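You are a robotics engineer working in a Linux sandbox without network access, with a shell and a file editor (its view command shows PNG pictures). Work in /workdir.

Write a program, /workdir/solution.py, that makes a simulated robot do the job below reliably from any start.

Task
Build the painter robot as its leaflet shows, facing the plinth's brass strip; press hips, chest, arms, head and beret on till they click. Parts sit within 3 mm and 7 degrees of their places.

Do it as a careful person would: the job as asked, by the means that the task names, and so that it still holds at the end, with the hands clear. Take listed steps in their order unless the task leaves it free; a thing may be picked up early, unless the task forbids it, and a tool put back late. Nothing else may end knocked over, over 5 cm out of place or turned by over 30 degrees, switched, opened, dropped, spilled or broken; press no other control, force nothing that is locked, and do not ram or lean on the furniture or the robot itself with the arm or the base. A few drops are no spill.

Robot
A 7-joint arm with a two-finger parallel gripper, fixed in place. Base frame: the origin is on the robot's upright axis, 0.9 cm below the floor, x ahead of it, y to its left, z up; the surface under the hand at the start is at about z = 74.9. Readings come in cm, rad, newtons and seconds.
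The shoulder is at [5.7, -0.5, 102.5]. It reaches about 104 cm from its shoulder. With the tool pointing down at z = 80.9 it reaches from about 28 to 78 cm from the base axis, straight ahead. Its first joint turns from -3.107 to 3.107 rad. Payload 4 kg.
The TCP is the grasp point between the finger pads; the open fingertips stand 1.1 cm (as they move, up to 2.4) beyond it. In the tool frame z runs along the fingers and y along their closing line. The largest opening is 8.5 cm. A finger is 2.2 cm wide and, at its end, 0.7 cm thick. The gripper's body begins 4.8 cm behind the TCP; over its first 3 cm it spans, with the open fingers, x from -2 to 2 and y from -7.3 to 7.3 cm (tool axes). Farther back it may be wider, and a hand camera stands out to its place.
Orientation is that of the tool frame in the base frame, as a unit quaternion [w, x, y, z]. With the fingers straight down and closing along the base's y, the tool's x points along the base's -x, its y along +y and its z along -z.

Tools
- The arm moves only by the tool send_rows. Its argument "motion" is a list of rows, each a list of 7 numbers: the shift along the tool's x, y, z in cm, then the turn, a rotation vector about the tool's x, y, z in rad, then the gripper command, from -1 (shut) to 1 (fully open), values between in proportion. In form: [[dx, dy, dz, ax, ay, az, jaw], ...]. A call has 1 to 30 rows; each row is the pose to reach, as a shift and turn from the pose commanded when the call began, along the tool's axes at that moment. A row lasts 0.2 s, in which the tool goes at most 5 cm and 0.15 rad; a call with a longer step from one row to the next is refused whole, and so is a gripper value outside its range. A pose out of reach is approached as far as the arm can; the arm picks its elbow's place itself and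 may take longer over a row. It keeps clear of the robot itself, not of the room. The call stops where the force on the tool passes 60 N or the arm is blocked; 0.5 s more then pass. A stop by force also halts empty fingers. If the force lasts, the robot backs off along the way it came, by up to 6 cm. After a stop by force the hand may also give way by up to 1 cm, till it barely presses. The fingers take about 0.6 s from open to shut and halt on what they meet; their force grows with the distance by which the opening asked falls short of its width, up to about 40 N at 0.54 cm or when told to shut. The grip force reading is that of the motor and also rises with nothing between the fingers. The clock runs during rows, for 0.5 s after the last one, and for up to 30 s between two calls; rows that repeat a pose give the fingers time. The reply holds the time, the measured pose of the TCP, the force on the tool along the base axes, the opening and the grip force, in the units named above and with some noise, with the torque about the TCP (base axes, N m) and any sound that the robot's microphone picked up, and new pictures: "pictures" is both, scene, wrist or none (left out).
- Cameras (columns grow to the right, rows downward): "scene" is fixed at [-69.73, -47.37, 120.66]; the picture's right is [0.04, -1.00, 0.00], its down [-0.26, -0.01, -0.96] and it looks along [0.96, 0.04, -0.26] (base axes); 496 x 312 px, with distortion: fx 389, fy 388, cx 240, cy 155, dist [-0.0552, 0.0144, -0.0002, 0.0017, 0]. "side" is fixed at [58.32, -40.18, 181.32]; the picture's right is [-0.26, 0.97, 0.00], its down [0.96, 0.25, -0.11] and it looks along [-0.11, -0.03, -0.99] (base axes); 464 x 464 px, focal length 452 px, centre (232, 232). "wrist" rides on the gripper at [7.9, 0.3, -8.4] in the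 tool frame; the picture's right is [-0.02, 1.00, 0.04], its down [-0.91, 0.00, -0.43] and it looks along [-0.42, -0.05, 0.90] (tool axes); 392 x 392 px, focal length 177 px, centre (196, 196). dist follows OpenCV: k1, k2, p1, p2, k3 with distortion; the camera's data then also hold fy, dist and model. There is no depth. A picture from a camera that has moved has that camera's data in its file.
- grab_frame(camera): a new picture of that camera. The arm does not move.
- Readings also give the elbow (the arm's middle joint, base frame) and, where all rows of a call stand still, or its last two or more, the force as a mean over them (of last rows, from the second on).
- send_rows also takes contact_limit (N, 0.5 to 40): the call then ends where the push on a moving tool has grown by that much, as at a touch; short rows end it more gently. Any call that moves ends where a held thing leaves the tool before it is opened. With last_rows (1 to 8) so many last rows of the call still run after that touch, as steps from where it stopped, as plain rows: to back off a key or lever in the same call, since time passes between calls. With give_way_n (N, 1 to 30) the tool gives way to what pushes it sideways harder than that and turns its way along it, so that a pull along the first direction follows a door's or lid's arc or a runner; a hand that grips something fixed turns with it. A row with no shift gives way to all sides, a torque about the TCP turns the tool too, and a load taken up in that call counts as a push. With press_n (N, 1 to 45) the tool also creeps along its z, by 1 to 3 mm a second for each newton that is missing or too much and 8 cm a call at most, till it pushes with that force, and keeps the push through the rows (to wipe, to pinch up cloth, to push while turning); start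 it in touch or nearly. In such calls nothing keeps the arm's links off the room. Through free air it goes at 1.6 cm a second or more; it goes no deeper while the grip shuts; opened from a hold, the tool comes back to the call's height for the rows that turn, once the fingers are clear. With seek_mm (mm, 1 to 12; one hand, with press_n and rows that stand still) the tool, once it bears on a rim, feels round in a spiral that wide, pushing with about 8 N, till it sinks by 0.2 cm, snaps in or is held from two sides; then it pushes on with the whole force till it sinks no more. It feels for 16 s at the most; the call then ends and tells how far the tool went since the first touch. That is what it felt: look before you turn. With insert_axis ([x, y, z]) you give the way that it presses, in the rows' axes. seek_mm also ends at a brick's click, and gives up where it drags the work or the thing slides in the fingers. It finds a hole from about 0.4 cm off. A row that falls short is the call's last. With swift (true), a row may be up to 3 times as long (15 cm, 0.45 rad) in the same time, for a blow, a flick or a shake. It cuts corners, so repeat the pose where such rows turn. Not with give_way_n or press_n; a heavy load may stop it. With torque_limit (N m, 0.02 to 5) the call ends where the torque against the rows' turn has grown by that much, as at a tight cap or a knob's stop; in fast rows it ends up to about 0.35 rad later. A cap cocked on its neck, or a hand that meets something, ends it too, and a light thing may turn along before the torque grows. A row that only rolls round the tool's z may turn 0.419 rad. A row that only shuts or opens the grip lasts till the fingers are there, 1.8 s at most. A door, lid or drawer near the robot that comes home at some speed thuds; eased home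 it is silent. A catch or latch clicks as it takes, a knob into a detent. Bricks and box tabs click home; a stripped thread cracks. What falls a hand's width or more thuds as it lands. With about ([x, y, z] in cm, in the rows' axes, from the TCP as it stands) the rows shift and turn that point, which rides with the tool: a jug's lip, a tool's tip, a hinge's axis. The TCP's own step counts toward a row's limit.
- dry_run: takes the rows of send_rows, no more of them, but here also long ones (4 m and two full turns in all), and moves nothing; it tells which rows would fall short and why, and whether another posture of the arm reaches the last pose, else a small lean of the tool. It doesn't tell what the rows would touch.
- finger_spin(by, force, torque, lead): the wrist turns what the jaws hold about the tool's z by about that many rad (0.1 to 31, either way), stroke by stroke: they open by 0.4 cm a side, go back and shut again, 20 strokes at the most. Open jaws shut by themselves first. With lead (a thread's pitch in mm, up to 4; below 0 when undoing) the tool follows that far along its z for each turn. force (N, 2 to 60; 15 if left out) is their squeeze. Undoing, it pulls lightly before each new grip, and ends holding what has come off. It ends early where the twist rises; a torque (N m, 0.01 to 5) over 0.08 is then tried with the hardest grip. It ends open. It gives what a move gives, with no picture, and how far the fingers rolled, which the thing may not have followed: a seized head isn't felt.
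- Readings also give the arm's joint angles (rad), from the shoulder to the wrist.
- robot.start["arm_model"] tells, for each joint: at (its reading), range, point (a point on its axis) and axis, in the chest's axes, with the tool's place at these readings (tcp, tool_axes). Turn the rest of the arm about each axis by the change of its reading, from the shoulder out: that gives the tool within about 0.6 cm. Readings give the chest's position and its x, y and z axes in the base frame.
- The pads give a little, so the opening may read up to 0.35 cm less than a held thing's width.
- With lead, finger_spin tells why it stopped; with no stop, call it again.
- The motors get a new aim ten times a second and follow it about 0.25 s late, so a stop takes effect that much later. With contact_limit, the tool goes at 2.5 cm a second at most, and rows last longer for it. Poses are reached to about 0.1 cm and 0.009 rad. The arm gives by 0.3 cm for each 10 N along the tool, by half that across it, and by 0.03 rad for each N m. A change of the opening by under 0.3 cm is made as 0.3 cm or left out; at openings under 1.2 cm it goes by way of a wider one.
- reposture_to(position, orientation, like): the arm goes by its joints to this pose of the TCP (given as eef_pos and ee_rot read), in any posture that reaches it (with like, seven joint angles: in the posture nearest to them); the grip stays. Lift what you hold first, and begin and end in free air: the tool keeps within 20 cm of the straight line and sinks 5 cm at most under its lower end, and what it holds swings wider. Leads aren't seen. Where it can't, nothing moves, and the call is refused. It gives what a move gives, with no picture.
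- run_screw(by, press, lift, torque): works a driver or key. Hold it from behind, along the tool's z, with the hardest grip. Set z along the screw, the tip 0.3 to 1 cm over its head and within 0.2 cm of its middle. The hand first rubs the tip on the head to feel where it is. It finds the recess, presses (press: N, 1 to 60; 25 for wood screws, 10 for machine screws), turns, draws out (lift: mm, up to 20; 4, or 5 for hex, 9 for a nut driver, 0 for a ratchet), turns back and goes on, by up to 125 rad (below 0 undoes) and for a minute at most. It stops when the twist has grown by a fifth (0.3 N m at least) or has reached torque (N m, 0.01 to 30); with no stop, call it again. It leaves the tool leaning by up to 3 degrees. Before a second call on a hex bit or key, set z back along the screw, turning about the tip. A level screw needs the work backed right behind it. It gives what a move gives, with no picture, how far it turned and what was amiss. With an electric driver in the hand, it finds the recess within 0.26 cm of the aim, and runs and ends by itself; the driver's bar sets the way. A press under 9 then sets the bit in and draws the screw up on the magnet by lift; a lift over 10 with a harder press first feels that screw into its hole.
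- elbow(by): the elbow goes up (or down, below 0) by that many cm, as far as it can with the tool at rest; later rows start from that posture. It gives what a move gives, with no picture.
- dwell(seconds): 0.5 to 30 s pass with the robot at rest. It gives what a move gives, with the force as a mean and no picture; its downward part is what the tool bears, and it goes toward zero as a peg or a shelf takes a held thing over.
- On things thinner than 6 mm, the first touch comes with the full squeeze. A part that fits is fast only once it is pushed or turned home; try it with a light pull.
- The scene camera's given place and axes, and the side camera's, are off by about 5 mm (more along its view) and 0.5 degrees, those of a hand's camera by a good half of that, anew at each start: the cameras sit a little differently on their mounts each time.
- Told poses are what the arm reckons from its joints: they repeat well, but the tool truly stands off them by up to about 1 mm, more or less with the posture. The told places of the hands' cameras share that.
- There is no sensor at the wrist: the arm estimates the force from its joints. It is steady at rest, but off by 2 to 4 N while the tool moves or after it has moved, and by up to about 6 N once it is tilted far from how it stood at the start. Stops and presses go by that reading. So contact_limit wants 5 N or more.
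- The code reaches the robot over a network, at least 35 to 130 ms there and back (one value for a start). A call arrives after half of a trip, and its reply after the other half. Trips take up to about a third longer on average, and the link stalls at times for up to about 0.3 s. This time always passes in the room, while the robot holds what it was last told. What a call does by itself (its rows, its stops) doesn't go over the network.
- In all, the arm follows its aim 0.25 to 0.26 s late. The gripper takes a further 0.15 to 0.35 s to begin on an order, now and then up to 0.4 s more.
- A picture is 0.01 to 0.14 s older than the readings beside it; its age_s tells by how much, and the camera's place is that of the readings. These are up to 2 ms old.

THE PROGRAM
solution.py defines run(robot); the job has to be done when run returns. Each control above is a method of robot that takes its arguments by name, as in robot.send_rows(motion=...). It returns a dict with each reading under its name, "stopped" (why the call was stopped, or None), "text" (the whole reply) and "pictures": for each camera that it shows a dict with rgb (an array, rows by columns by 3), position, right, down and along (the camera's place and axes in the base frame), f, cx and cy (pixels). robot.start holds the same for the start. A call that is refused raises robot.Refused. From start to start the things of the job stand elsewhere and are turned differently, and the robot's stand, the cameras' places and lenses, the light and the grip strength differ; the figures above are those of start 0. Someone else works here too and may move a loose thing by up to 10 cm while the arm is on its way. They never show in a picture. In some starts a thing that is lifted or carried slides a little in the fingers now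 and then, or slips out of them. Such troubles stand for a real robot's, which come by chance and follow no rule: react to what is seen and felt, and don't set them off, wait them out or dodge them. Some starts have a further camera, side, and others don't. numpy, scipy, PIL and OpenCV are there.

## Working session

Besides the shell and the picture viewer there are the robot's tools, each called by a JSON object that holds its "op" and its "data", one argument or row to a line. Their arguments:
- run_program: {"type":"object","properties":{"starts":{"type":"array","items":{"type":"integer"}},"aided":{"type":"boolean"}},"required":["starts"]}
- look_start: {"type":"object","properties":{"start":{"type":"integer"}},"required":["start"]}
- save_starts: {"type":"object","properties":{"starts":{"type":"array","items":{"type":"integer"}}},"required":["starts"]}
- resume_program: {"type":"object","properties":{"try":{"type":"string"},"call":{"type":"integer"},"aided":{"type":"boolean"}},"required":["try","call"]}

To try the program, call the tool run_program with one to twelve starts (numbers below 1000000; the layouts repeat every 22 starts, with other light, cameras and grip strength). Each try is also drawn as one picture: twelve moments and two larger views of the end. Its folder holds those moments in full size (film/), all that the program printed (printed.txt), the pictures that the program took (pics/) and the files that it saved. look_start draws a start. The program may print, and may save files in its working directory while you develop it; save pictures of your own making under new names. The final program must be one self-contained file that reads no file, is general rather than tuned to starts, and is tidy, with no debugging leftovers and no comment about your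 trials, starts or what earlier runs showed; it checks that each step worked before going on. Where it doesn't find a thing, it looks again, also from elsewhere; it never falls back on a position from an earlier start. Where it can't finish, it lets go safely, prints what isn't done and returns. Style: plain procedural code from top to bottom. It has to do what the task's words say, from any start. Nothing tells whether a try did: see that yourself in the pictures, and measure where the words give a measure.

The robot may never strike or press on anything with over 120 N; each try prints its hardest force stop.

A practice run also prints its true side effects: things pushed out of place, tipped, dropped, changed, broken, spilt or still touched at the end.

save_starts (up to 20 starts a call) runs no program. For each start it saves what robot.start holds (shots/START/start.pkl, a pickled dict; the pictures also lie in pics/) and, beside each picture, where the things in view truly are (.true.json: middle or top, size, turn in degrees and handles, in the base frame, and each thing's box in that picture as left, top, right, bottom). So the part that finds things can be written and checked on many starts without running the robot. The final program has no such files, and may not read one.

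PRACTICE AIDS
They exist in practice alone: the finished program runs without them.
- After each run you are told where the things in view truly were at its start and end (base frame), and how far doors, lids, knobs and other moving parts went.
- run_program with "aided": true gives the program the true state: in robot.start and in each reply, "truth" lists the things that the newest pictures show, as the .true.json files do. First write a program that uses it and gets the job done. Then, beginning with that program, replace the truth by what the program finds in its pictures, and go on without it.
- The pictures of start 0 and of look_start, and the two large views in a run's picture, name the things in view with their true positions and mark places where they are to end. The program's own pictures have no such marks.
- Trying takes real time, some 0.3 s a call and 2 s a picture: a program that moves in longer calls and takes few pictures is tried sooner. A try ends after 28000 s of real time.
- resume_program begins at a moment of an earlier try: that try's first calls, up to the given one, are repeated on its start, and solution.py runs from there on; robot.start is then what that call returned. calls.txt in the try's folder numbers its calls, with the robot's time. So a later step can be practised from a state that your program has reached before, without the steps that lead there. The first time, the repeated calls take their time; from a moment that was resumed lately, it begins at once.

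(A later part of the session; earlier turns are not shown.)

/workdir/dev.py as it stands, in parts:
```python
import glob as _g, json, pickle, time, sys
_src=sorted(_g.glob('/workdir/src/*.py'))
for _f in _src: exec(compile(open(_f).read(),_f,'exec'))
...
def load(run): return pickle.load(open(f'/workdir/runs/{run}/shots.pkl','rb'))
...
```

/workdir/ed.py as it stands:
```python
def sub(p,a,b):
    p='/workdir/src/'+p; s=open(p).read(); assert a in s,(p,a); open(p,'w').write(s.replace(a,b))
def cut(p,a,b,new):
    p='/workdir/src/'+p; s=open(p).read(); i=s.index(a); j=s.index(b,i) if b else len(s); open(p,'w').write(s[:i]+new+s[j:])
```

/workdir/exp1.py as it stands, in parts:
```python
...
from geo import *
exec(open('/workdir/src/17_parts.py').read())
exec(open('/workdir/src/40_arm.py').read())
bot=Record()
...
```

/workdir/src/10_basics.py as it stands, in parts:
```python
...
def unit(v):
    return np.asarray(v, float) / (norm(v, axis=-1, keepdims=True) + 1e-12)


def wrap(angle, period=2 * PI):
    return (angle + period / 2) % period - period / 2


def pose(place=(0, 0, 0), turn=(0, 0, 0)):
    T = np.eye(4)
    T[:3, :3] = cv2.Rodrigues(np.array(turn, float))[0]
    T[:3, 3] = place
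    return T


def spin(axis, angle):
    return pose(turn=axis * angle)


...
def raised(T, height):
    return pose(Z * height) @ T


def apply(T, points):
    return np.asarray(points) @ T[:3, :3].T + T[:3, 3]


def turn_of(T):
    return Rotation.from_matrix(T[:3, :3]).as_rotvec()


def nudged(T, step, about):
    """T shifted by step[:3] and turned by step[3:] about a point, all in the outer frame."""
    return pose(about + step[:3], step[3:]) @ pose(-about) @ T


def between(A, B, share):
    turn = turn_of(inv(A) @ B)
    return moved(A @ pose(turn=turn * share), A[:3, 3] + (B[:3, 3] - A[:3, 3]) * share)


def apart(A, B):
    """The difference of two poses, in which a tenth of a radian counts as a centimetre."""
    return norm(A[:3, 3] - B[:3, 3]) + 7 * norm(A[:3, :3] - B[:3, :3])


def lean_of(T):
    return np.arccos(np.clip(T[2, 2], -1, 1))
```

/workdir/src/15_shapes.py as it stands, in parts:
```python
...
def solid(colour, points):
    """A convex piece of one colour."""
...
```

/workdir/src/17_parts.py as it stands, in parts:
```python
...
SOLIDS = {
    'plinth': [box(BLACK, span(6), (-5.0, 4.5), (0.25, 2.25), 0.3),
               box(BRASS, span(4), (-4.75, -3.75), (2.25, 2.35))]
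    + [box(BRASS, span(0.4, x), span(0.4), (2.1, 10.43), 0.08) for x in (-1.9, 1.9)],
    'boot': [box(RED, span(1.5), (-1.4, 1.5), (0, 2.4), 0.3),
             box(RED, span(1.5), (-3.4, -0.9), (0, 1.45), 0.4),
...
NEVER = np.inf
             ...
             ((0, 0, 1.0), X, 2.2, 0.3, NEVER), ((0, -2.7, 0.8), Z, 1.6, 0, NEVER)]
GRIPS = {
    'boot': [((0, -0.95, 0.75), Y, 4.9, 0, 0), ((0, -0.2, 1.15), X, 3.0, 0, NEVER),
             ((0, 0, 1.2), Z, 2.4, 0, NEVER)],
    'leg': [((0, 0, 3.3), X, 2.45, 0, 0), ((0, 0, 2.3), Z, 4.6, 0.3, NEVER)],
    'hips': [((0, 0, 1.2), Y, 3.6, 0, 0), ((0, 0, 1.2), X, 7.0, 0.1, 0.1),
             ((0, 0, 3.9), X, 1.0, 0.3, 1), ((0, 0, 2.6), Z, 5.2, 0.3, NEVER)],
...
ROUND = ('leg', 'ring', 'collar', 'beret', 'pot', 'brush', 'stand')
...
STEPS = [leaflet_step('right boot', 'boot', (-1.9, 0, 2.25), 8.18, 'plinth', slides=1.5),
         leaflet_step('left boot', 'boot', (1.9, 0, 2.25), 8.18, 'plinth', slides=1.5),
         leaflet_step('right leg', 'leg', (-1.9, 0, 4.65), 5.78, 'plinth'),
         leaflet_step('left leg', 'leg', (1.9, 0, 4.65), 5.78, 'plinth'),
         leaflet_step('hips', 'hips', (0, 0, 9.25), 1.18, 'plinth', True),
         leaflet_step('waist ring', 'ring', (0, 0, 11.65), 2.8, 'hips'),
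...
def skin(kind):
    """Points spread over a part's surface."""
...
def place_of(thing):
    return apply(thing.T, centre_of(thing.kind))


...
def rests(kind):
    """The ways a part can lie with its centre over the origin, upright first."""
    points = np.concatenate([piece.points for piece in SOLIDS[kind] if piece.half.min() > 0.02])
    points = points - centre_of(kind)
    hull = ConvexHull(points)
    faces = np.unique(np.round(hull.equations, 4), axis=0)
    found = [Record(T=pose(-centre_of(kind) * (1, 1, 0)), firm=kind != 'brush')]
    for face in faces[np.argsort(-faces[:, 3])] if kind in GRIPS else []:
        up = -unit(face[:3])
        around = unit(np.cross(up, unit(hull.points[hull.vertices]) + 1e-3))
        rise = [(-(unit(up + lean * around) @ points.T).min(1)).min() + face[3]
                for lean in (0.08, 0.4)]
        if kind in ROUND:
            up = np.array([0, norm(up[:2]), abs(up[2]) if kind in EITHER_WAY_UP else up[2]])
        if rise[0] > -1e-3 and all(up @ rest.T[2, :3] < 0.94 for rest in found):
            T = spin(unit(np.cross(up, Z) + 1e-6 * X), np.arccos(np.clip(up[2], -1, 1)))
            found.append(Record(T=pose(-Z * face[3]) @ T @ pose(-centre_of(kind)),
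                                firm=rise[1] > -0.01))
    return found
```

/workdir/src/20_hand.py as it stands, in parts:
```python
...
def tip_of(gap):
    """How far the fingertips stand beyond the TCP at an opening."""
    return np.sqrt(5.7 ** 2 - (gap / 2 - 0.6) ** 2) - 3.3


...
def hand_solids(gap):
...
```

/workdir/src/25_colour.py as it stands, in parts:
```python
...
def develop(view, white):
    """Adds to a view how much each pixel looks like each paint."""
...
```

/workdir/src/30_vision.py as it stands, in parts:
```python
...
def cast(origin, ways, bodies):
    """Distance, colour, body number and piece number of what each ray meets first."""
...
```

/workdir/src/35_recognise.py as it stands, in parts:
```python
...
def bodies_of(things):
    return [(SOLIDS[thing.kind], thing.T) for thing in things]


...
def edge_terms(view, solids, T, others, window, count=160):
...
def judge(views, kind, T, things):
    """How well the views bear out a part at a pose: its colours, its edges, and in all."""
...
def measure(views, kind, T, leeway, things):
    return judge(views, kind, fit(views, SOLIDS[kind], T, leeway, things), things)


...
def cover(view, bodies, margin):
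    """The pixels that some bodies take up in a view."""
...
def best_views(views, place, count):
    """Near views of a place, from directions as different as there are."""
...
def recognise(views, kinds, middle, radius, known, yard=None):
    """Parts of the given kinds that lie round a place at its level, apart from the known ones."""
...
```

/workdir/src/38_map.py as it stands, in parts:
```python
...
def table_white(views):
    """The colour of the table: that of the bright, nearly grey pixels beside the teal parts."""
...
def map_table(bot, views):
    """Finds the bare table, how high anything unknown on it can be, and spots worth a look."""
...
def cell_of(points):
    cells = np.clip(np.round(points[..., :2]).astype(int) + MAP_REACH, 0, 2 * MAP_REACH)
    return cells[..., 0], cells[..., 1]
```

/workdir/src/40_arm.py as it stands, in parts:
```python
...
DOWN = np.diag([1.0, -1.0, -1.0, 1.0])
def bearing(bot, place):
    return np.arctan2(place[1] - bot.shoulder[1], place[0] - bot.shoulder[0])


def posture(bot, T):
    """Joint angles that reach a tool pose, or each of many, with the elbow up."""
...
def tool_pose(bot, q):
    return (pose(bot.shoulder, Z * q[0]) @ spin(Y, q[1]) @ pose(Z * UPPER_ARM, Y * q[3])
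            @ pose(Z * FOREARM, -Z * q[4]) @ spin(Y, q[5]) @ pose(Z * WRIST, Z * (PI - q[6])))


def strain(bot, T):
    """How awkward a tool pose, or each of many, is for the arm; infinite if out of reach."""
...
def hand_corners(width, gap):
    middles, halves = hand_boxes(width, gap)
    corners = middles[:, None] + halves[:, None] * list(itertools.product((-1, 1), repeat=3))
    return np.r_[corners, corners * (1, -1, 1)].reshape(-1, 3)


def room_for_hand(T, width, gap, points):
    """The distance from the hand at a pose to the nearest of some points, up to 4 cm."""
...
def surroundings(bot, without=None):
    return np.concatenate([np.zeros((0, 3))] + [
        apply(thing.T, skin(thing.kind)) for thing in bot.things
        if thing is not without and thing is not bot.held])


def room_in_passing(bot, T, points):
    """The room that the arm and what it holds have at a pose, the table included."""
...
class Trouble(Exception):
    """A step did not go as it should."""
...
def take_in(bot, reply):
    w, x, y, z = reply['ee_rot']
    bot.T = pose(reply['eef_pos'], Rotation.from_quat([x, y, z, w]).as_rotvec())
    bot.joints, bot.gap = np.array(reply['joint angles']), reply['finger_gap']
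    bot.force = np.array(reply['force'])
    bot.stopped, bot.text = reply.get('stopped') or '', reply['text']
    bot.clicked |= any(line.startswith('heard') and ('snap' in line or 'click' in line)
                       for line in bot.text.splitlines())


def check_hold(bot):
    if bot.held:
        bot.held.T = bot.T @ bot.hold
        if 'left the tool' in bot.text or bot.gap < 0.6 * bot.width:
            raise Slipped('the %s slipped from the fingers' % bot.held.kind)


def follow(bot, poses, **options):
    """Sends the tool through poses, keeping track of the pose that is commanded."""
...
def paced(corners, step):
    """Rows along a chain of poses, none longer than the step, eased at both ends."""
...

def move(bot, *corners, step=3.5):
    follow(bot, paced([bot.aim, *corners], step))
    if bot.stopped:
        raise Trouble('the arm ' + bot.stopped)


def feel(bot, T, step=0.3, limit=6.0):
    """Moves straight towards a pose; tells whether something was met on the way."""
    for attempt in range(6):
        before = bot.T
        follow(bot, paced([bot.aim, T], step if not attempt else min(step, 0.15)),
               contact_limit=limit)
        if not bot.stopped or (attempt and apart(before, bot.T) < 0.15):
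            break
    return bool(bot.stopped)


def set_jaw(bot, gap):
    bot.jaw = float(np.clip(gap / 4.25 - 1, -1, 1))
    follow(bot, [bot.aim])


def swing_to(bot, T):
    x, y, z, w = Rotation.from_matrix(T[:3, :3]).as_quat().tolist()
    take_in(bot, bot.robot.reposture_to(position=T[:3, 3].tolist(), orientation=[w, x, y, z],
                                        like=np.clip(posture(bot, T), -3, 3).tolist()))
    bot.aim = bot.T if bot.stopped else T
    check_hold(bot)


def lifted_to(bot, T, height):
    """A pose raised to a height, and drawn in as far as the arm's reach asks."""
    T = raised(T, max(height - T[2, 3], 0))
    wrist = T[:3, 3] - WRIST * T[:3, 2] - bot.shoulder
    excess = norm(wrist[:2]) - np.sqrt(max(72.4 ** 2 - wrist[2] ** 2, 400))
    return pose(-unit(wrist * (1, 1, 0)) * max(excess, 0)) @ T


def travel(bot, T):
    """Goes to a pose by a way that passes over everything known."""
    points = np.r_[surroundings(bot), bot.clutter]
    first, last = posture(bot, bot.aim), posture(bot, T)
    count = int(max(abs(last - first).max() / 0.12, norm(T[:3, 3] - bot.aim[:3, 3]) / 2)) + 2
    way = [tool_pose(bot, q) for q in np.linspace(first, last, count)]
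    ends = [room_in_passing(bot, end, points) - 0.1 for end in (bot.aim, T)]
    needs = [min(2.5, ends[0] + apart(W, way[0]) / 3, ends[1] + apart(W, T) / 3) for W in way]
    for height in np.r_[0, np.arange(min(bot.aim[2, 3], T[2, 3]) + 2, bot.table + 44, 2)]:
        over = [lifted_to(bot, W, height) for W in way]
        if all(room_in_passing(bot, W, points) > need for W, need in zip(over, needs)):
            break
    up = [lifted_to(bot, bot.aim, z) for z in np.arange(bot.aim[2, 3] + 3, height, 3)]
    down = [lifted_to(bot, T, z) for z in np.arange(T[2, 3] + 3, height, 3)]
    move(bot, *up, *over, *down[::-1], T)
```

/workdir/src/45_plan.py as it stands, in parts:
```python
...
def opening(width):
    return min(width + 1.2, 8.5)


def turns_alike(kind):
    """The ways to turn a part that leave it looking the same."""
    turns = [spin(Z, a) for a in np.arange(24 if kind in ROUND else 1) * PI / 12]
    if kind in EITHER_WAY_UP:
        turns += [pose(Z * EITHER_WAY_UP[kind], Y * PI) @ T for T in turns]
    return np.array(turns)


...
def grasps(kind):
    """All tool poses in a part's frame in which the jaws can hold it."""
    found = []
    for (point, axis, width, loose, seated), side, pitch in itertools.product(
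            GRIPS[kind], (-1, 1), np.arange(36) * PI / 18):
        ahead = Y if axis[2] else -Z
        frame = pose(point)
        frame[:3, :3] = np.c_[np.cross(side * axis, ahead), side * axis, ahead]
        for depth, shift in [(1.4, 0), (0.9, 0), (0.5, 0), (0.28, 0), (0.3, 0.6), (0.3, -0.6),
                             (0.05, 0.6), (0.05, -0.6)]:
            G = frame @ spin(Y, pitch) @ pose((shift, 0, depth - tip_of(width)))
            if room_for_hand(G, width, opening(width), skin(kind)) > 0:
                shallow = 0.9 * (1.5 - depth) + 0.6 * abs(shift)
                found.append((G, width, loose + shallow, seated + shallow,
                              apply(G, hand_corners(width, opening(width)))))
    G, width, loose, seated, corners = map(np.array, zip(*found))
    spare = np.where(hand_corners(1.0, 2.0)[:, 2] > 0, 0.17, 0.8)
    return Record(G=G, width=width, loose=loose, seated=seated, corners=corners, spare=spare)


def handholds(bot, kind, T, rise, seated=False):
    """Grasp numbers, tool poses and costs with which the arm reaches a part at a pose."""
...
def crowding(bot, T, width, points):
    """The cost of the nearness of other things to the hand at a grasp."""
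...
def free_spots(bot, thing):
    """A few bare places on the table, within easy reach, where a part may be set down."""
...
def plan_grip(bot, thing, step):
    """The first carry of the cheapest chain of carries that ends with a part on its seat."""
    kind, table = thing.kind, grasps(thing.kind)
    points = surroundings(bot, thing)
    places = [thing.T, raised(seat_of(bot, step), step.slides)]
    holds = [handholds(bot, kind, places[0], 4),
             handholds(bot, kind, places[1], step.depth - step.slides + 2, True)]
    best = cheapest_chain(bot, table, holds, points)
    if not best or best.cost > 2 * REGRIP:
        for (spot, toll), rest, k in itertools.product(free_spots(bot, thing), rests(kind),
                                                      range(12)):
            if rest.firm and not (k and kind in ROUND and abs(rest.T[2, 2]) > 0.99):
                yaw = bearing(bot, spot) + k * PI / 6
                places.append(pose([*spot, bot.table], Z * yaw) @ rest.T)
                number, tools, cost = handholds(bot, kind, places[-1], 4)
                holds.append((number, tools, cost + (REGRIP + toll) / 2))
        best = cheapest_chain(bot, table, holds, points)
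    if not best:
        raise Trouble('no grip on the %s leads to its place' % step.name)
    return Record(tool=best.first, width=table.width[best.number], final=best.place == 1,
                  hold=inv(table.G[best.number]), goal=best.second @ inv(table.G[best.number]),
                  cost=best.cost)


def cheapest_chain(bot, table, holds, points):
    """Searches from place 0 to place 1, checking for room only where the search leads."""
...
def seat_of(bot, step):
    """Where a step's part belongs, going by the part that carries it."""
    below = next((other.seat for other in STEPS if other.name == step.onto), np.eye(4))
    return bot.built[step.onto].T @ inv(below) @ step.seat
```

```bash
cd /workdir && python - <<'E'
from ed import *
sub('40_arm.py',"""    bot.force = np.array(reply['force'])
""","""    bot.force, bot.pictures = np.array(reply['force']), reply.get('pictures')
""")
cut('40_arm.py','def move(bot','def feel','''def move(bot, *corners, step=3.5):
    """Moves through free air, and makes sure that the tool has arrived."""
    for _ in range(3):
        follow(bot, paced([bot.aim, *corners], step))
        if bot.stopped:
            raise Trouble('the arm ' + bot.stopped)
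        off = inv(bot.aim) @ bot.T
        arrived = norm(off[:3, 3]) < 0.2 and norm(turn_of(off)) < 0.014
        LOG(keep=dict(off=off)); arrived or LOG('  off', off[:3, 3].round(2), turn_of(off).round(3), bot.joints)
        bot.aim = between(bot.aim, bot.T, 0.3 if arrived else 1)
        if arrived:
            return
        corners = corners[-1:]
        if apart(bot.T, corners[0]) > 4:
            break
    raise Trouble('the arm did not reach a pose')


''')
cut('40_arm.py','def travel(bot',None,'''def travel(bot, T):
    """Goes to a pose by a way that passes over everything known."""
    points = np.r_[surroundings(bot), bot.clutter]
    first, last = posture(bot, bot.aim), posture(bot, T)
    count = int(max(abs(last - first).max() / 0.12, norm(T[:3, 3] - bot.aim[:3, 3]) / 2)) + 2
    way = [bot.aim] + [tool_pose(bot, q) for q in np.linspace(first, last, count)[1:-1]] + [T]
    ends = [room_in_passing(bot, end, points) - 0.1 for end in (bot.aim, T)]
    heights = []
    for W in way:
        need = min(2.5, ends[0] + apart(W, way[0]) / 3, ends[1] + apart(W, T) / 3)
        heights.append(next((z for z in np.arange(W[2, 3], bot.table + 40, 1.5)
                             if room_in_passing(bot, lifted_to(bot, W, z), points) > need),
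                            bot.table + 40))
    heights = np.minimum(np.maximum.accumulate(heights), np.maximum.accumulate(heights[::-1])[::-1])
    lifts = np.where(heights > [W[2, 3] + 0.01 for W in way], heights, 0)
    heights = ndimage.maximum_filter1d(lifts, 3)
    up = [lifted_to(bot, bot.aim, z) for z in np.arange(bot.aim[2, 3] + 3, heights[0], 3)]
    down = [lifted_to(bot, T, z) for z in np.arange(T[2, 3] + 3, heights[-1], 3)]
    move(bot, *up, *[lifted_to(bot, W, z) for W, z in zip(way, heights)], *down[::-1], T)


def hand_pose(bot, place, yaw=0.0, lean=0.0, sway=0.0):
    """The tool at a place: camera outwards but for the yaw, fingers leaning outwards and aside."""
    return (pose(place, Z * bearing(bot, place)) @ spin(Y, -lean) @ spin(X, sway) @ spin(Z, yaw)
            @ DOWN)
''')
sub('45_plan.py',"""            if room_for_hand(G, width, opening(width), skin(kind)) > 0:
""","""            wider = skin(kind)[abs((skin(kind) - point) @ axis) > width / 2 + 0.11]
            if (room_for_hand(G, width, opening(width), skin(kind)) > 0
                    and room_for_hand(G, width, opening(width), wider) > 0.3):
""")
sub('45_plan.py',"""    best = cheapest_chain(bot, table, holds, points)
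    if not best or""","""    for failed in bot.failed_grips:
        holds[0][2][:] += [2.0 * (apart(tool, failed) < 3) for tool in holds[0][1]]
    best = cheapest_chain(bot, table, holds, points)
    if not best or""")
sub('17_parts.py',"""GRIPS = {
""","""GRIPS = {
    'plinth': [((0, 0, 9.0), X, 4.6, 0, NEVER)],
""")
sub('17_parts.py',"if kind in GRIPS else []","if kind not in ('plinth', 'stand') else []")
E
cat > src/50_look.py <<'E'

# ---------------------------------------------------------------- looking

NEAR, FAR = 19, 30
SIGHT_LINES = unit([(-down, aside, 1) for down in (0.05, 0.45) for aside in (-0.45, 0, 0.45)])


def as_view(picture, tool, gap):
    told = pose(picture['position'], turn_of(np.c_[picture['right'], picture['down'],
                                                   picture['along']]))
    view = Record(told=told, T=told, f=picture['f'], rgb=np.asarray(picture['rgb']),
                  centre=np.array([picture['cx'], picture['cy']]) - 0.5,
                  hand=(hand_solids(round(min(gap, 8.5), 1)), tool))
    view.size = np.array(view.rgb.shape[1::-1])
    view.blocked = cover(view, [view.hand], 8)
    return view


def snap(bot):
    """A picture from the hand's camera, with the arm at rest."""
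    follow(bot, [bot.aim], pictures='wrist')
    view = as_view(bot.pictures['wrist'], bot.T, bot.gap)
    view.T = view.told @ bot.eye
    LOG(keep=dict(view=view, bot=bot))
    return develop(view, bot.white)


def viewpoints(bot, place, distance, slant, count, variety):
    """Tool poses that show a place from different sides, at about a slant from straight above."""
    angles = np.array(list(itertools.product(np.linspace(-1.8, 1.8, 7), (-0.3, 0, 0.3, 0.6, 0.9),
                                             (-0.45, 0, 0.45))))
    tools = np.repeat([hand_pose(bot, place, *angle) for angle in angles], len(SIGHT_LINES), 0)
    sights = np.einsum('nij,nj->ni', tools[:, :3, :3], np.tile(SIGHT_LINES, (len(angles), 1)))
    tools[:, :3, 3] -= distance * sights + tools[:, :3, :3] @ bot.camera
    others = [thing for thing in bot.things if norm(place_of(thing) - place) > 3]
    hidden = cast(place + Z, -sights, bodies_of(others))[0] < distance
    merit = (-strain(bot, tools) - 2 * abs(np.arccos(-sights[:, 2]) - slant) - 1.5 * hidden
             - np.repeat(0.5 * abs(angles[:, 1:]).sum(1), len(SIGHT_LINES)))
    points = np.r_[surroundings(bot), bot.clutter]
    chosen, parallax, turned = [], np.full(len(tools), 0.9), np.full(len(tools), 1.5)
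    while len(chosen) < count and np.isfinite(merit.max()):
        k = np.argmax(merit + 3 * parallax + variety * turned)
        merit[k] = -np.inf
        if room_in_passing(bot, tools[k], points) > 2.5 and (
                apply(tools[k], hand_corners(0.0, 8.5))[:, 2].min() > bot.table + 5.5):
            chosen.append(tools[k])
            parallax = np.minimum(parallax, norm(sights - sights[k], axis=1))
            turned = np.minimum(turned, norm(tools[:, :3, :3] - tools[k, :3, :3], axis=(1, 2)))
    return chosen


def views_of(bot, place, distance, slant=0.55, count=3, variety=0.0):
    if bot.gap < 6:
        set_jaw(bot, 8.5)
    for farther in (0, 6, 12, 20):
        tools = viewpoints(bot, place, distance + farther, slant, count, variety)
        if len(tools) == count:
            break
    tools.sort(key=lambda T: -posture(bot, T)[6] * np.sign(bot.joints[6]))
    views = []
    for tool in tools:
        travel(bot, tool)
        views.append(snap(bot))
    return views


def sweep(bot, angles, radius, height, lean):
    """Pictures from along an arc high over the table."""
    views = []
    for angle in angles[abs(angles) < 2.85]:
        place = apply(pose((*bot.shoulder[:2], bot.table), Z * angle), (radius, 0, height))
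        travel(bot, hand_pose(bot, place, lean=lean))
        views.append(snap(bot))
    return views


def calibrate(bot, views, plinth, height_leeway):
    """Finds the plinth's pose together with how the camera truly sits on the hand."""
    start = plinth.T
    prior = np.diag(1 / np.array([0.3, 0.3, 0.6] + [0.006] * 3 + [3, 3, height_leeway, 1]) ** 2)
    for window in (12, 10, 8, 6, 4, 3, 2, 2, 2):
        H = prior
        g = -prior @ np.r_[bot.eye[:3, 3], turn_of(bot.eye), (plinth.T - start)[:3, 3], 0]
        for view in views:
            view.T = view.told @ bot.eye
            world, slopes, miss, weight = edge_terms(view, SOLIDS['plinth'], plinth.T, [view.hand],
                                                     window, 300)
            seen = slopes @ view.T[:3, :3]
            J = np.c_[-seen, np.cross(seen, apply(inv(view.T), world)), slopes,
                      np.cross(world - plinth.T[:3, 3], slopes)[:, 2]]
            weight = weight * (2 / window) ** 2
            H, g = H + J.T @ (J * weight[:, None]), g + J.T @ (weight * miss)
        step = np.linalg.solve(H, g)
        bot.eye = bot.eye @ pose(step[:3], step[3:6])
        plinth.T = nudged(plinth.T, np.r_[step[6:9], Z * step[9]], plinth.T[:3, 3])


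def track_figure(bot, views, windows=(8, 5, 3, 2, 2)):
    """Follows the plinth and all that is built on it as one body."""
    figure = list(bot.built.values())
    base = figure[0].T
    solids = [solid(piece.colour, apply(inv(base) @ thing.T, piece.points))
              for thing in figure for piece in SOLIDS[thing.kind]]
    change = fit(views, solids, base, np.array([0.4, 0.4, 0.002, 2e-4, 2e-4, 0.1]),
                 all_but(bot, *figure), windows) @ inv(base)
    LOG('  figure', ((change @ base)[:3, 3] - base[:3, 3]).round(2), turn_of(change)[2].round(3))
    for thing in figure:
        thing.T = change @ thing.T


def all_but(bot, *some):
    return [thing for thing in bot.things if not any(thing is other for other in some)]
E
cat > src/55_find.py <<'E'

# ---------------------------------------------------------------- finding the plinth and the parts


class Lost(Exception):
    """Something that the job needs is nowhere to be seen."""


def loose(bot, kind):
    return [thing for thing in all_but(bot, *bot.built.values()) if thing.kind == kind]


def missing(bot):
    """The kinds of which not all are known."""
    kit = [step.kind for step in STEPS] + ['stand']
    have = [thing.kind for thing in bot.things]
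    return [kind for kind in SOLIDS if kit.count(kind) > have.count(kind)]


def forget(bot, thing):
    bot.things = all_but(bot, thing)
    bot.last_seen[thing.kind] = place_of(thing)


def note_parts(bot, views, middle, radius, yard=None):
    """Adds the missing parts that some views show at a level."""
    if missing(bot):
        for thing in recognise(views, missing(bot), middle, radius, bot.things, yard):
            if thing.kind in missing(bot):
                bot.things.append(thing)


def spot_plinth(bot, views, middle, radius):
    """The likeliest plinth within reach in some views, if any."""
    leeway = np.array([1, 1, 1, 0.002, 0.002, 0.3])
    offers = [measure(best_views(views, place_of(offer), 6), 'plinth', offer.T, leeway, [])
              for level in (-1.2, 0, 1.2)
              for offer in recognise(views, ['plinth'], np.r_[middle[:2], bot.table + level], radius, [])
              if norm(offer.T[:2, 3] - bot.shoulder[:2]) < 84]
    return max(offers, key=lambda offer: offer.quality, default=None)


def touch_table(bot):
    """The table's height as the shut fingertips feel it near the plinth."""
    points = surroundings(bot)
    spots = bot.bare[bot.bare[:, 2] > 3, :2]
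    spots = spots[np.argsort(norm(spots - bot.built['plinth'].T[:2, 3], axis=1))]
    for spot in spots:
        tool = hand_pose(bot, np.r_[spot, bot.table + tip_of(0.0)])
        if (room_for_hand(raised(tool, 0.5), 0.0, 2.0, np.r_[points, bot.clutter]) > 3
                and np.isfinite(strain(bot, raised(tool, 8)))):
            set_jaw(bot, 0)
            travel(bot, raised(tool, 8))
            move(bot, raised(tool, 1.0))
            touched = feel(bot, raised(tool, -1.2), 0.1, 5)
            height = bot.T[2, 3] - tip_of(0.0)
            move(bot, raised(tool, 8))
            return height if touched else bot.table
    return bot.table


def survey(bot):
    """Finds the table, the plinth, the camera's true seat and the parts."""
    ahead = bearing(bot, bot.T[:3, 3])
    move(bot, lifted_to(bot, bot.aim, bot.table + 37))
    swing_to(bot, hand_pose(bot, apply(pose((*bot.shoulder[:2], bot.table), Z * ahead), (37, 0, 36)),
                            lean=0.35))
    views, plinth = [], None
    for angles, radius in ((np.linspace(-1.4, 1.4, 9), 37), (np.linspace(2.4, -2.4, 17), 52)):
        views += sweep(bot, ahead + angles, radius, 35, 0.35)
        bot.white = table_white(views)
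        plinth = spot_plinth(bot, [develop(view, bot.white) for view in views], bot.shoulder, 90)
        if plinth:
            break
    else:
        raise Lost('the plinth was not found')
    bot.things, bot.built, bot.table = [plinth], {'plinth': plinth}, plinth.T[2, 3]
    views += sweep(bot, bearing(bot, plinth.T[:3, 3]) + np.linspace(0.85, -0.85, 7), 58, 33, 0.25)
    map_table(bot, views)
    close = views_of(bot, plinth.T[:3, 3] + 4 * Z, 22, 0.55, 9, 4.0)
    calibrate(bot, close, plinth, 3.0)
    LOG('calibrated', bot.eye[:3, 3].round(2), turn_of(bot.eye).round(4), plinth.T[:3, 3].round(2), judge(close, 'plinth', plinth.T, []).quality.round(2), CMP(plinth))
    bot.table = plinth.T[2, 3]
    for view in views:
        view.T = view.told @ bot.eye
    note_parts(bot, views + close, plinth.T[:3, 3], 70, bot.yard)
    map_table(bot, views)
    LOG('survey', CMP(*bot.things), missing(bot))
    for lead in leads_near(bot, plinth.T[:3, 3])[:4]:
        if missing(bot):
            look_round(bot, lead + Z, NEAR + 3)
    map_table(bot, views)
    bot.table = touch_table(bot)
    plinth.T[2, 3] = bot.table
    calibrate(bot, close, plinth, 0.01)
    LOG('touched', bot.eye[:3, 3].round(2), turn_of(bot.eye).round(4), plinth.T[:3, 3].round(2), round(bot.table, 2), CMP(plinth), missing(bot))


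def leads_near(bot, place):
    """The spots where something unknown lies, nearest first."""
    return sorted((lead for lead in bot.leads if bot.yard[cell_of(lead)]
                   and all(norm(place_of(thing) - lead) > 3 for thing in bot.things)),
                  key=lambda lead: norm(lead - place))


def look_round(bot, place, distance, suspect=None):
    """Looks at a place, and brings up to date what is known of the loose parts round it."""
    views = views_of(bot, place, distance)
    for thing in all_but(bot, *bot.built.values()):
        if thing is suspect:
            forget(bot, thing)
        elif norm(place_of(thing) - place) < 0.6 * distance:
            verdict = judge(views, thing.kind, thing.T, all_but(bot, thing))
            if verdict.shown > 1.5 and verdict.colours < 0.35:
                LOG('  gone', thing.kind, round(verdict.colours, 2))
                forget(bot, thing)
    note_parts(bot, views, np.r_[place[:2], bot.table], distance)
    plinth_top = apply(bot.built['plinth'].T, 2.25 * Z)
    if norm(place - plinth_top) < 15:
        note_parts(bot, views, plinth_top, 7)
    return views


def measure_loose(bot, kind):
    """A loose part of a kind, freshly measured from near by, if it is about where it was."""
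    for _ in range(5):
        if not loose(bot, kind):
            break
        thing = loose(bot, kind)[-1]
        place = place_of(thing)
        views = look_round(bot, place, NEAR, thing)
        for found in loose(bot, kind):
            if norm(place_of(found) - place) < 4:
                LOG('  found', CMP(found), round(found.colours, 2), round(lean_of(found.T), 2), round(found.T[2, 3] - bot.table, 2))
                return found
        again = measure(views, kind, thing.T, ANY_WAY, bot.things)
        if again.quality > 0.35:
            bot.things.append(again)
            return again
    return None


def locate(bot, kind):
    """Finds a loose part, looking farther and farther afield if it is not where it was."""
    thing = measure_loose(bot, kind)
    plinth = bot.built['plinth'].T[:3, 3]
    last = np.r_[bot.last_seen.get(kind, plinth)[:2], bot.table]
    for place in (last, plinth):
        if not thing:
            LOG('  look far', place.round())
            look_round(bot, place + Z, FAR)
            thing = measure_loose(bot, kind)
    for inner, outer in ((37, 58), (30, 50)):
        if not thing:
            LOG('  new survey')
            angles = bearing(bot, plinth) + np.linspace(-1.2, 1.2, 8)
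            views = sweep(bot, angles, inner, 35, 0.3) + sweep(bot, angles[::-1], outer, 34, 0.3)
            note_parts(bot, views, plinth, 80, bot.yard)
            map_table(bot, views)
            thing = measure_loose(bot, kind)
        for lead in leads_near(bot, last)[:5]:
            if not thing:
                look_round(bot, lead + Z, NEAR + 3)
                thing = measure_loose(bot, kind)
    if not thing:
        raise Lost('the %s was not found' % kind)
    return thing
E
cat > src/60_handle.py <<'E'

# ---------------------------------------------------------------- handling parts

IN_HAND = np.array([0.3, 0.05, 0.3, 0.01, 0.1, 0.01])
JUST_GRIPPED = np.array([0.05, 0.05, 0.02, 0.003, 0.003, 0.01])
SLIDING = np.array([0.3, 0.3, 0.005, 0.002, 0.002, 0.05])


def over(tool, kind, T, extra):
    """A grasp pose drawn back till the fingertips stand clear above the part."""
    way = unit(Z - tool[:3, 1] * tool[2, 1])
    top = apply(T, skin(kind))[:, 2].max()
    return pose(way * max(top + 2.6 + extra - tool[2, 3], 2.5)) @ tool


def squared(kind, hold, planned):
    """A part's pose in the hand once the pads have centred it and turned it flat to them."""
    middle = apply(hold @ inv(planned), Z * 1.5)
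    return nudged(hold, np.r_[-Y * middle[1], np.cross(hold[:3, :3] @ planned[1, :3], Y)], middle)


def confirm(bot, thing):
    """A last look at a part from just above it."""
    view = snap(bot)
    seen = measure([view], thing.kind, thing.T, SLIDING, all_but(bot, thing))
    LOG('  confirm', (seen.T - thing.T)[:3, 3].round(2), round(seen.colours, 2), round(seen.quality, 2))
    if seen.colours < 0.6 * thing.colours or norm(place_of(seen) - place_of(thing)) > 0.6:
        raise Trouble('the %s has moved' % thing.kind)
    thing.T = between(thing.T, seen.T, 0.5)


def hold_as_seen(bot, view, hold):
    T = fit([view], SOLIDS[bot.held.kind], bot.T @ hold, IN_HAND, all_but(bot, bot.held),
            (10, 7, 5, 3, 2, 2, 2), bot.T[:3, :3])
    return inv(bot.T) @ T


def study_held(bot, view):
    """Sees whether the part has slid in the fingers since it was gripped."""
    old = bot.hold
    bot.hold = bot.sight_error @ hold_as_seen(bot, view, inv(bot.sight_error) @ bot.hold)
    bot.held.T = bot.T @ bot.hold
    LOG('  held', (bot.hold - old)[:3, 3].round(2), turn_of(bot.hold @ inv(old)).round(3), judge([view], bot.held.kind, bot.held.T, all_but(bot, bot.held)).quality.round(2), CMP(bot.held))


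def pick_up(bot, thing, plan, rise=4.0):
    set_jaw(bot, opening(plan.width))
    travel(bot, lifted_to(bot, over(plan.tool, thing.kind, thing.T, 1.2), 0))
    confirm(bot, thing)
    tool = thing.T @ inv(plan.hold)
    above = lifted_to(bot, over(tool, thing.kind, thing.T, 0.5), 0)
    move(bot, above)
    bot.failed_grips.append(tool)
    if feel(bot, tool, 0.4):
        if apart(bot.T, tool) > 0.6:
            move(bot, above)
            raise Trouble('the fingers met something beside the ' + thing.kind)
        follow(bot, [raised(bot.aim, 0.25)])
    set_jaw(bot, 0)
    if abs(bot.gap - plan.width) > 0.4:
        LOG('  gap', bot.gap)
        set_jaw(bot, opening(max(plan.width, bot.gap)))
        move(bot, above)
        raise Trouble('the fingers did not get the ' + thing.kind)
    bot.failed_grips.pop()
    bot.held, bot.width = thing, plan.width
    bot.hold = squared(thing.kind, inv(bot.T) @ thing.T, plan.hold)
    view = snap(bot)
    bot.hold = inv(bot.T) @ fit([view], SOLIDS[thing.kind], thing.T, JUST_GRIPPED, all_but(bot, thing))
    seen = hold_as_seen(bot, view, bot.hold)
    bot.sight_error = bot.hold @ inv(seen) if apart(seen, bot.hold) < 0.8 else np.eye(4)
    LOG('  gripped', bot.gap, (bot.hold - plan.hold)[:3, 3].round(2), 'bias', (seen - bot.hold)[:3, 3].round(2), turn_of(seen @ inv(bot.hold)).round(3))
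    move(bot, lifted_to(bot, bot.aim, bot.aim[2, 3] + rise), step=1.2)


def let_go(bot):
    thing, bot.held = bot.held, None
    set_jaw(bot, opening(bot.width))
    move(bot, lifted_to(bot, over(bot.aim, thing.kind, thing.T, 1.0), 0), step=2)


def set_down(bot, goal, hover=2.5):
    travel(bot, raised(goal @ inv(bot.hold), hover))
    study_held(bot, snap(bot))
    tool = goal @ inv(bot.hold)
    move(bot, raised(tool, 0.8))
    if feel(bot, raised(tool, -0.3), 0.15, 5):
        ease_off(bot)
    let_go(bot)


def ease_off(bot):
    """Takes the push off what the tool bears on."""
    follow(bot, paced([bot.aim, raised(bot.aim, max(bot.T[2, 3] - bot.aim[2, 3], 0) + 0.05)], 0.8))


def press(bot):
    """Pushes straight down, harder and harder, till the catch clicks."""
    start, unloaded = bot.T, bot.force[2] - 5
    for _ in range(14):
        push = bot.force[2] - unloaded
        if bot.clicked or push > 50 or bot.T[2, 3] < start[2, 3] - 1.0:
            break
        follow(bot, [raised(bot.aim, -0.35 if push < 40 else -0.2)] * 2)
        if bot.stopped:
            break
    LOG('  press', (bot.T - start)[:3, 3].round(2), bot.force, bot.clicked, bot.stopped[:30])
    ease_off(bot)


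def press_with_fingertips(bot, thing):
    """Presses a part home with the shut fingertips, right over its socket."""
    own = skin(thing.kind)
    top = apply(thing.T, Z * own[norm(own[:, :2], axis=1) < 0.7, 2].max())
    points = surroundings(bot, thing)
    tools = [hand_pose(bot, top, yaw, lean) @ pose(-Z * tip_of(0.0))
             for lean in np.arange(0, 0.6, 0.1) for yaw in np.arange(12) * PI / 6]
    costs = [strain(bot, raised(T, 2)) + 3 * (PI - lean_of(T)) + crowding(bot, T, 0.0, points)
             for T in tools]
    if np.isinf(min(costs)):
        raise Trouble('the fingertips cannot reach the ' + thing.kind)
    tool = tools[np.argmin(costs)]
    set_jaw(bot, 0)
    travel(bot, raised(tool, 1.5))
    if feel(bot, raised(tool, -1.5), 0.2):
        press(bot)
    move(bot, raised(bot.aim, 2))


# ---------------------------------------------------------------- putting parts on


def sunk(bot, step):
    """How far the held part has gone onto its peg."""
    mouth = apply(bot.held.T @ inv(bot.facing), np.zeros(3))
    return seat_of(bot, step)[2, 3] + step.depth - mouth[2]


def aim_at_seat(bot, step, touching):
    """The tool pose that seats the held part, from a picture of it and of what is to carry it."""
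    view = snap(bot)
    track_figure(bot, [view])
    carrier = bot.built[step.onto]
    old = carrier.T
    carrier.T = fit([view], SOLIDS[carrier.kind], carrier.T, SLIDING / 3, all_but(bot, carrier), (3, 2, 2))
    LOG('  carrier', (carrier.T - old)[:3, 3].round(2), CMP(carrier))
    study_held(bot, view)
    sight = unit(bot.held.T[:3, 3] - view.T[:3, 3])
    if touching and sight[2] < -0.5 and abs(sunk(bot, step) - 0.05) < 0.4:
        excess = sunk(bot, step) - np.clip(sunk(bot, step), 0, 0.2)
        bot.hold = inv(bot.T) @ pose(0.7 * excess * sight / sight[2]) @ bot.held.T
    return seat_of(bot, step) @ bot.facing @ inv(bot.hold)


def find_socket(bot, step):
    """Lowers the held part till its socket has taken the peg."""
    enough = min(0.5, 0.6 * step.depth)
    for attempt in range(5):
        tool = aim_at_seat(bot, step, attempt > 0)
        if np.isinf(strain(bot, raised(tool, step.depth + 0.7))):
            break
        if attempt:
            move(bot, raised(bot.aim, 0.8), step=1)
        move(bot, raised(tool, step.depth + 0.6), step=1)
        met = feel(bot, raised(tool, step.depth - 0.9), 0.15, 5)
        LOG('  touch', met, round(sunk(bot, step), 2), (bot.T - tool)[:2, 3].round(2), bot.force)
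        if met and attempt and sunk(bot, step) < enough:
            follow(bot, [bot.aim] * 3, press_n=10, seek_mm=4, insert_axis=(-bot.aim[2, :3]).tolist())
            LOG('  seek', round(sunk(bot, step), 2), (bot.T - tool)[:2, 3].round(2), bot.stopped[17:60], bot.force)
        if bot.clicked or sunk(bot, step) > enough:
            return
    raise Trouble('the %s did not find its place' % step.name)


def put_on(bot, step, plan):
    thing, bot.clicked = bot.held, False
    bot.facing = inv(raised(seat_of(bot, step), step.slides)) @ plan.goal
    travel(bot, raised(seat_of(bot, step) @ bot.facing @ inv(bot.hold), step.depth + 2))
    find_socket(bot, step)
    left = step.depth - sunk(bot, step)
    met = feel(bot, raised(bot.aim, (step.slides or -0.6) - left), 0.3)
    LOG('  down', met, round(step.depth - sunk(bot, step), 2), bot.force)
    if step.clicks and norm(apply(inv(bot.hold), Z * 1.5)[:2]) < 2:
        press(bot)
    elif met:
        ease_off(bot)
    let_go(bot)
    thing.T = seat_of(bot, step)


def inspect(bot, step, thing):
    """Measures a part that has been put on; tells whether it sits in its place."""
    views = views_of(bot, place_of(thing), 18, 0.8, 2)
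    track_figure(bot, views)
    seat = seat_of(bot, step)
    leeway = np.array([0.2, 0.2, 0.3, 0.02, 0.02, 0.1])
    offers = [measure(views, step.kind, raised(seat, height), leeway, all_but(bot, thing))
              for height in np.arange(0, step.depth + 0.3, 0.8)]
    seen = max(offers, key=lambda offer: offer.quality + 0.05 * (offer is offers[0]))
    off = inv(seat) @ seen.T
    LOG('  inspect', off[:3, 3].round(2), turn_of(off).round(3), round(seen.colours, 2), CMP(seen))
    if seen.quality < 0.2:
        forget(bot, thing)
        raise Trouble('the %s did not stay on' % step.name)
    in_place = norm(off[:2, 3]) < 0.35 and off[2, 3] < 0.3 and lean_of(off) < 0.12
    thing.T = seat @ pose(off[:3, 3] * (1, 1, 0), turn_of(off) * Z) if in_place else seen.T
    return in_place
E
cat > src/70_main.py <<'E'

# ---------------------------------------------------------------- the job


def hardest_step(bot, base):
    """The cost of the most awkward step, were the plinth to stand at a pose."""
    points, worst = apply(base, skin('plinth')), 0
    for step in STEPS:
        number, tools, cost = handholds(bot, step.kind, raised(base @ step.seat, step.slides),
                                        step.depth - step.slides + 2, True)
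        best = 20
        for k in np.argsort(cost)[:150]:
            if cost[k] < best:
                width = grasps(step.kind).width[number[k]]
                best = min(best, cost[k] + crowding(bot, tools[k], width, points))
        worst = max(worst, best)
        points = np.r_[points, apply(base @ step.seat, skin(step.kind))]
    return worst


def plan_plinth(bot):
    """A small move of the plinth that brings the top of the figure within easy reach, if needed."""
    plinth = bot.built['plinth']
    points = surroundings(bot, plinth)
    inwards = bearing(bot, plinth.T[:3, 3]) + PI
    least, best = hardest_step(bot, plinth.T) - 1.0, None
    LOG('hardest', round(least + 1, 2))
    for shift, aside, turn in itertools.product((4.3, 2.0), (0, -0.6, 0.6), (0, -0.42, 0.42)):
        goal = nudged(plinth.T, np.r_[shift * spin(Z, inwards + aside)[:3, 0], Z * turn], plinth.T[:3, 3])
        beside = abs(apply(inv(goal), np.r_[points, bot.clutter])[:, :2]) - (6, 5)
        if least > 2.0 and beside.max(1).min() > 2.0:
            holds = [handholds(bot, 'plinth', T, 4) for T in (plinth.T, goal)]
            chain = cheapest_chain(bot, grasps('plinth'), holds, points)
            cost = hardest_step(bot, goal) + 0.2 * abs(turn)
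            if chain and cost < least:
                least, best = cost, Record(tool=chain.first, width=4.6, goal=goal,
                                           hold=inv(grasps('plinth').G[chain.number]))
    LOG('plinth plan', round(least, 2), best is not None)
    return best


def put_aside(bot):
    """Sets what the hand holds down on a free spot."""
    thing = bot.held
    points, options = surroundings(bot), []
    for (spot, toll), rest, k in itertools.product(free_spots(bot, thing), rests(thing.kind), range(12)):
        goals = pose([*spot, bot.table], Z * k * PI / 6) @ rest.T @ turns_alike(thing.kind)
        goal = goals[(goals @ inv(bot.hold))[:, 2, 2].argmin()]
        tool = goal @ inv(bot.hold)
        lowest = apply(tool, hand_corners(bot.width, opening(bot.width)))[:, 2].min() - bot.table
        if tool[2, 2] < -0.5 and abs(tool[2, 1]) < 0.2:
            options.append((toll + strain(bot, raised(tool, 4)) + tool[2, 2] + 2 * (not rest.firm)
                            + crowding(bot, tool, bot.width, points) - 5 * min(lowest, 0), goal))
    cost, goal = min(options, key=lambda option: option[0], default=(np.inf, None))
    if np.isinf(cost):
        raise Trouble('there is no room to set the %s down' % thing.kind)
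    set_down(bot, goal)


def recover(bot):
    """After a mishap: gets the hand empty and into free air."""
    for _ in range(3):
        try:
            check_hold(bot)
            bot.aim = bot.T
            stuck = feel(bot, lifted_to(bot, bot.aim, bot.aim[2, 3] + 3), limit=9)
            if bot.held:
                let_go(bot) if stuck else put_aside(bot)
            return
        except Slipped:
            forget(bot, bot.held)
            bot.held = None
            take_in(bot, bot.robot.dwell(seconds=1.5))
        except Trouble as trouble:
            print(trouble)


def build(bot, step):
    """Does one step of the leaflet, with more tries after a mishap."""
    bot.failed_grips = []
    for _ in range(12):
        try:
            LOG('==', step.name, bot.text[:13].split()[1])
            thing = locate(bot, step.kind)
            plan = plan_grip(bot, thing, step)
            LOG('  plan', plan.final, plan.width, round(plan.cost, 1), 'tilts', round(PI - lean_of(plan.tool), 2), round(PI - lean_of(plan.goal @ inv(plan.hold)), 2))
            pick_up(bot, thing, plan)
            if not plan.final:
                set_down(bot, plan.goal)
                continue
            put_on(bot, step, plan)
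            for _ in range(3):
                if inspect(bot, step, thing) and (bot.clicked or not step.clicks):
                    bot.built[step.name] = thing
                    return
                if not step.clicks:
                    break
                press_with_fingertips(bot, thing)
        except Trouble as trouble:
            print('%s: %s' % (step.name, trouble))
            LOG('  TROUBLE', trouble, (bot.T[:3, 3] - Z * bot.table).round(1))
            recover(bot)
    raise Lost('the %s would not go on' % step.name)


def wake(robot):
    shoulder = np.add(robot.start['chest position'], (6, 0, 0))
    bot = Record(robot=robot, shoulder=shoulder, table=TOLD_SURFACE, eye=np.eye(4), white=np.full(3, 160),
                 things=[], built={}, last_seen={}, failed_grips=[], clutter=np.zeros((0, 3)),
                 held=None, jaw=1.0, clicked=False)
    take_in(bot, robot.start)
    bot.aim, bot.camera = bot.T, apply(inv(bot.T), bot.pictures['wrist']['position'])
    return bot


TOLD_SURFACE = 74.9


def run(robot):
    bot = wake(robot)
    try:
        survey(bot)
        plan = plan_plinth(bot)
        if plan:
            pick_up(bot, bot.built['plinth'], plan, 2.0)
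            set_down(bot, plan.goal, 2.0)
        for step in STEPS:
            build(bot, step)
    except (Lost, Trouble) as reason:
        print('Stopped: %s.' % reason)
    print('Not done:', [step.name for step in STEPS if step.name not in bot.built])
E
cat > mk.py <<'E'
import glob,re,sys
src=''.join(open(f).read().rstrip('\n')+'\n\n' for f in sorted(glob.glob('/workdir/src/*.py')))
src=re.sub(r'\n{4,}','\n\n\n',src).rstrip('\n')+'\n'
if sys.argv[1]=='final':
    src=''.join(l for l in src.splitlines(True) if not l.strip().startswith(('LOG(','old = ')))
else:
    src+=open('/workdir/hooks.py').read()
    if len(sys.argv)>2: src+=open(sys.argv[2]).read()
open('/workdir/solution.py','w').write(src); print(len(src.splitlines()),'lines')
E
cat > hooks.py <<'E'

import pickle, time, copy, traceback
_log=open('log.txt','w'); _views=[]; _truth={}; _offs=[]; _t0=time.time(); _calls=[0]
KIND={'maquette plinth':'plinth','robot boot':'boot','robot leg':'leg','ribbed waist ring':'ring','robot collar':'collar','tiny paint pot':'pot','tiny paintbrush':'brush','robot hip block':'hips','robot chest':'chest','robot arm with a fist':'fist','robot arm with a flat hand':'palm','robot head':'head','robot beret':'beret','brush stand':'stand'}
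def _mid(k):
    p=np.concatenate([s.points for s in SOLIDS[k]]); lo,hi=p.min(0),p.max(0); lo[2]=0; return (lo+hi)/2
def LOG(*a,keep=None):
    if keep and 'view' in keep:
        v,b=keep['view'],keep['bot']
        with open('views.pkl','ab') as f: pickle.dump(dict(pic=b.pictures['wrist'],truth=_truth.get('now'),call=_calls[0],bot={k:x for k,x in vars(b).items() if k not in('robot','pictures')}),f)
        _views.append(1)
    elif keep and 'off' in keep: _offs.append((norm(keep['off'][:3,3]),norm(turn_of(keep['off']))))
    elif not keep: print(*a,'#%d'%(len(_views)-1),file=_log,flush=True)
def CMP(*things):
    out=[]
    for th in things:
        c=apply(th.T,_mid(th.kind)); ts=[t for t in (_truth.get('now') or [] if len(things)==1 else _truth.get('all',[])) if KIND.get(t['name'])==th.kind]
        s='%s q%.2f'%(th.kind,th.quality)
        if ts:
            t=min(ts,key=lambda t:norm(t['centre']-c)); d=c-t['centre']
            dy=0 if th.kind in ROUND else wrap(np.degrees(np.arctan2(th.T[1,0],th.T[0,0]))-t['yaw'],360); dt=np.degrees(lean_of(th.T))-t['tilt']
            if len(things)==1 or norm(d)>0.7 or abs(dy)>15 or 15<abs(dt)<165: s+=' E(%.2f %.2f %.2f y%.0f t%.0f)'%(*d,dy,dt)
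        out.append(s)
    return ', '.join(out)
_take_in=take_in
def take_in(bot,reply):
    _calls[0]+=1
    if reply.get('pictures') and reply.get('truth') is not None: _truth['now']=reply['truth']; _truth['all']=_truth.get('all',[])[-600:]+reply['truth']
    _take_in(bot,reply)
    h=[l for l in bot.text.splitlines() if l.startswith('heard')]
    if h: LOG('  ',h[0][:60])
_run=run
def run(robot):
    try: _run(robot)
    except Exception: print(traceback.format_exc()[-900:])
    LOG('end real %.0f cpu %.0f calls %d'%(time.time()-_t0,time.process_time(),_calls[0]),np.percentile(_offs,[50,90],axis=0).round(3).tolist())
E
echo "def CMP(*a): return ''" >> dev.py
python - <<'E'
import pickle
s=pickle.load(open('/workdir/shots/3/start.pkl','rb')); print(s.keys()); print(s['arm_model'] if len(str(s['arm_model']))<1500 else str(s['arm_model'])[:700]); print(s['chest position'])
E
python mk.py dev; cat tplan.py
```

```text
dict_keys(['stopped', 'text', 'time', 'eef_pos', 'ee_rot', 'force', 'ft_torque', 'finger_gap', 'gripper_force', 'joint angles', 'elbow', 'chest position', 'chest axes', 'pictures', 'arm_model'])
{'at': [-0.01868, 0.344, 0.64001, 1.53362, -0.20857, 1.33343, -2.46074], 'range': [[-3.05433, 3.05433], [-2.19911, 2.19911], [-3.05433, 3.05433], [0.03491, 2.53073], [-3.05433, 3.05433], [-2.04204, 2.04204], [-3.05433, 3.05433]], 'point': [[6.0, 0.0, -12.84], [5.99, -0.54, 0.0], [13.07, -1.31, 19.81], [20.53, -0.93, 39.48], [36.65, -13.16, 34.45], [44.67, -19.62, 31.96], [44.68, -19.61, 15.21]], 'axis': [[0.0, 0.0, 1.0], [0.0186, 0.9998, 0.0], [-0.3371, 0.0063, -0.9414], [0.5771, 0.7914, -0.2014], [-0.7559, 0.611, 0.2352], [0.6286, 0.7777, -0.0002], [0.0002, 0.0001, 1.0]], 'slides': [False, False, False, False, False, False, False], 'tcp': [44.68, -19.61, 1.01], 'tool_axes':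 [[-1.0, -0.0011, 0.0002], [-0.0011, 1.0, -0.0001], [-0.0002, -0.0001, -1.0]]}
[-0.0, -0.01, 102.48]
1818 lines
from dev import *
from scipy.spatial import Delaunay
for s in map(int,sys.argv[1:]):
    L=layout(s)
    bot=Record(shoulder=np.array([6,0,102.47]),held=None,clutter=np.zeros((0,3)),things=[Record(kind=KIND[t['name']],T=true_pose(t)) for t in L if t['name'] in KIND])
    bot.built={'plinth':bot.things[0]}; bot.table=bot.things[0].T[2,3]
    g=np.mgrid[-20:100:2,-90:90:2].reshape(2,-1).T; g=g[Delaunay([t.T[:2,3] for t in bot.things]).find_simplex(g)>=0]; bot.bare=np.c_[g,np.full(len(g),10.)]
    out=[];t0=time.time()
    for st in STEPS:
        th=[t for t in bot.things if t.kind==st.kind and not any(t is b for b in bot.built.values())][0]
        o=''
        try:
            for i in range(5):
                p=plan_grip(bot,th,st); th.T=p.goal
                if i==0: c=p.cost
                o+='(%.0f,%.0f)'%(np.degrees(PI-lean_of(p.tool)),np.degrees(PI-lean_of(p.goal@inv(p.hold))))
                if p.final: break
        except Trouble: o+='FAIL';c=99
        if o!='(0,0)' or c>4: out.append('%s%.1f'%(st.kind,c)+o)
        th.T=seat_of(bot,st); bot.built[st.name]=th
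    print(s,'%.0fs'%(time.time()-t0),' '.join(out),flush=True)
```

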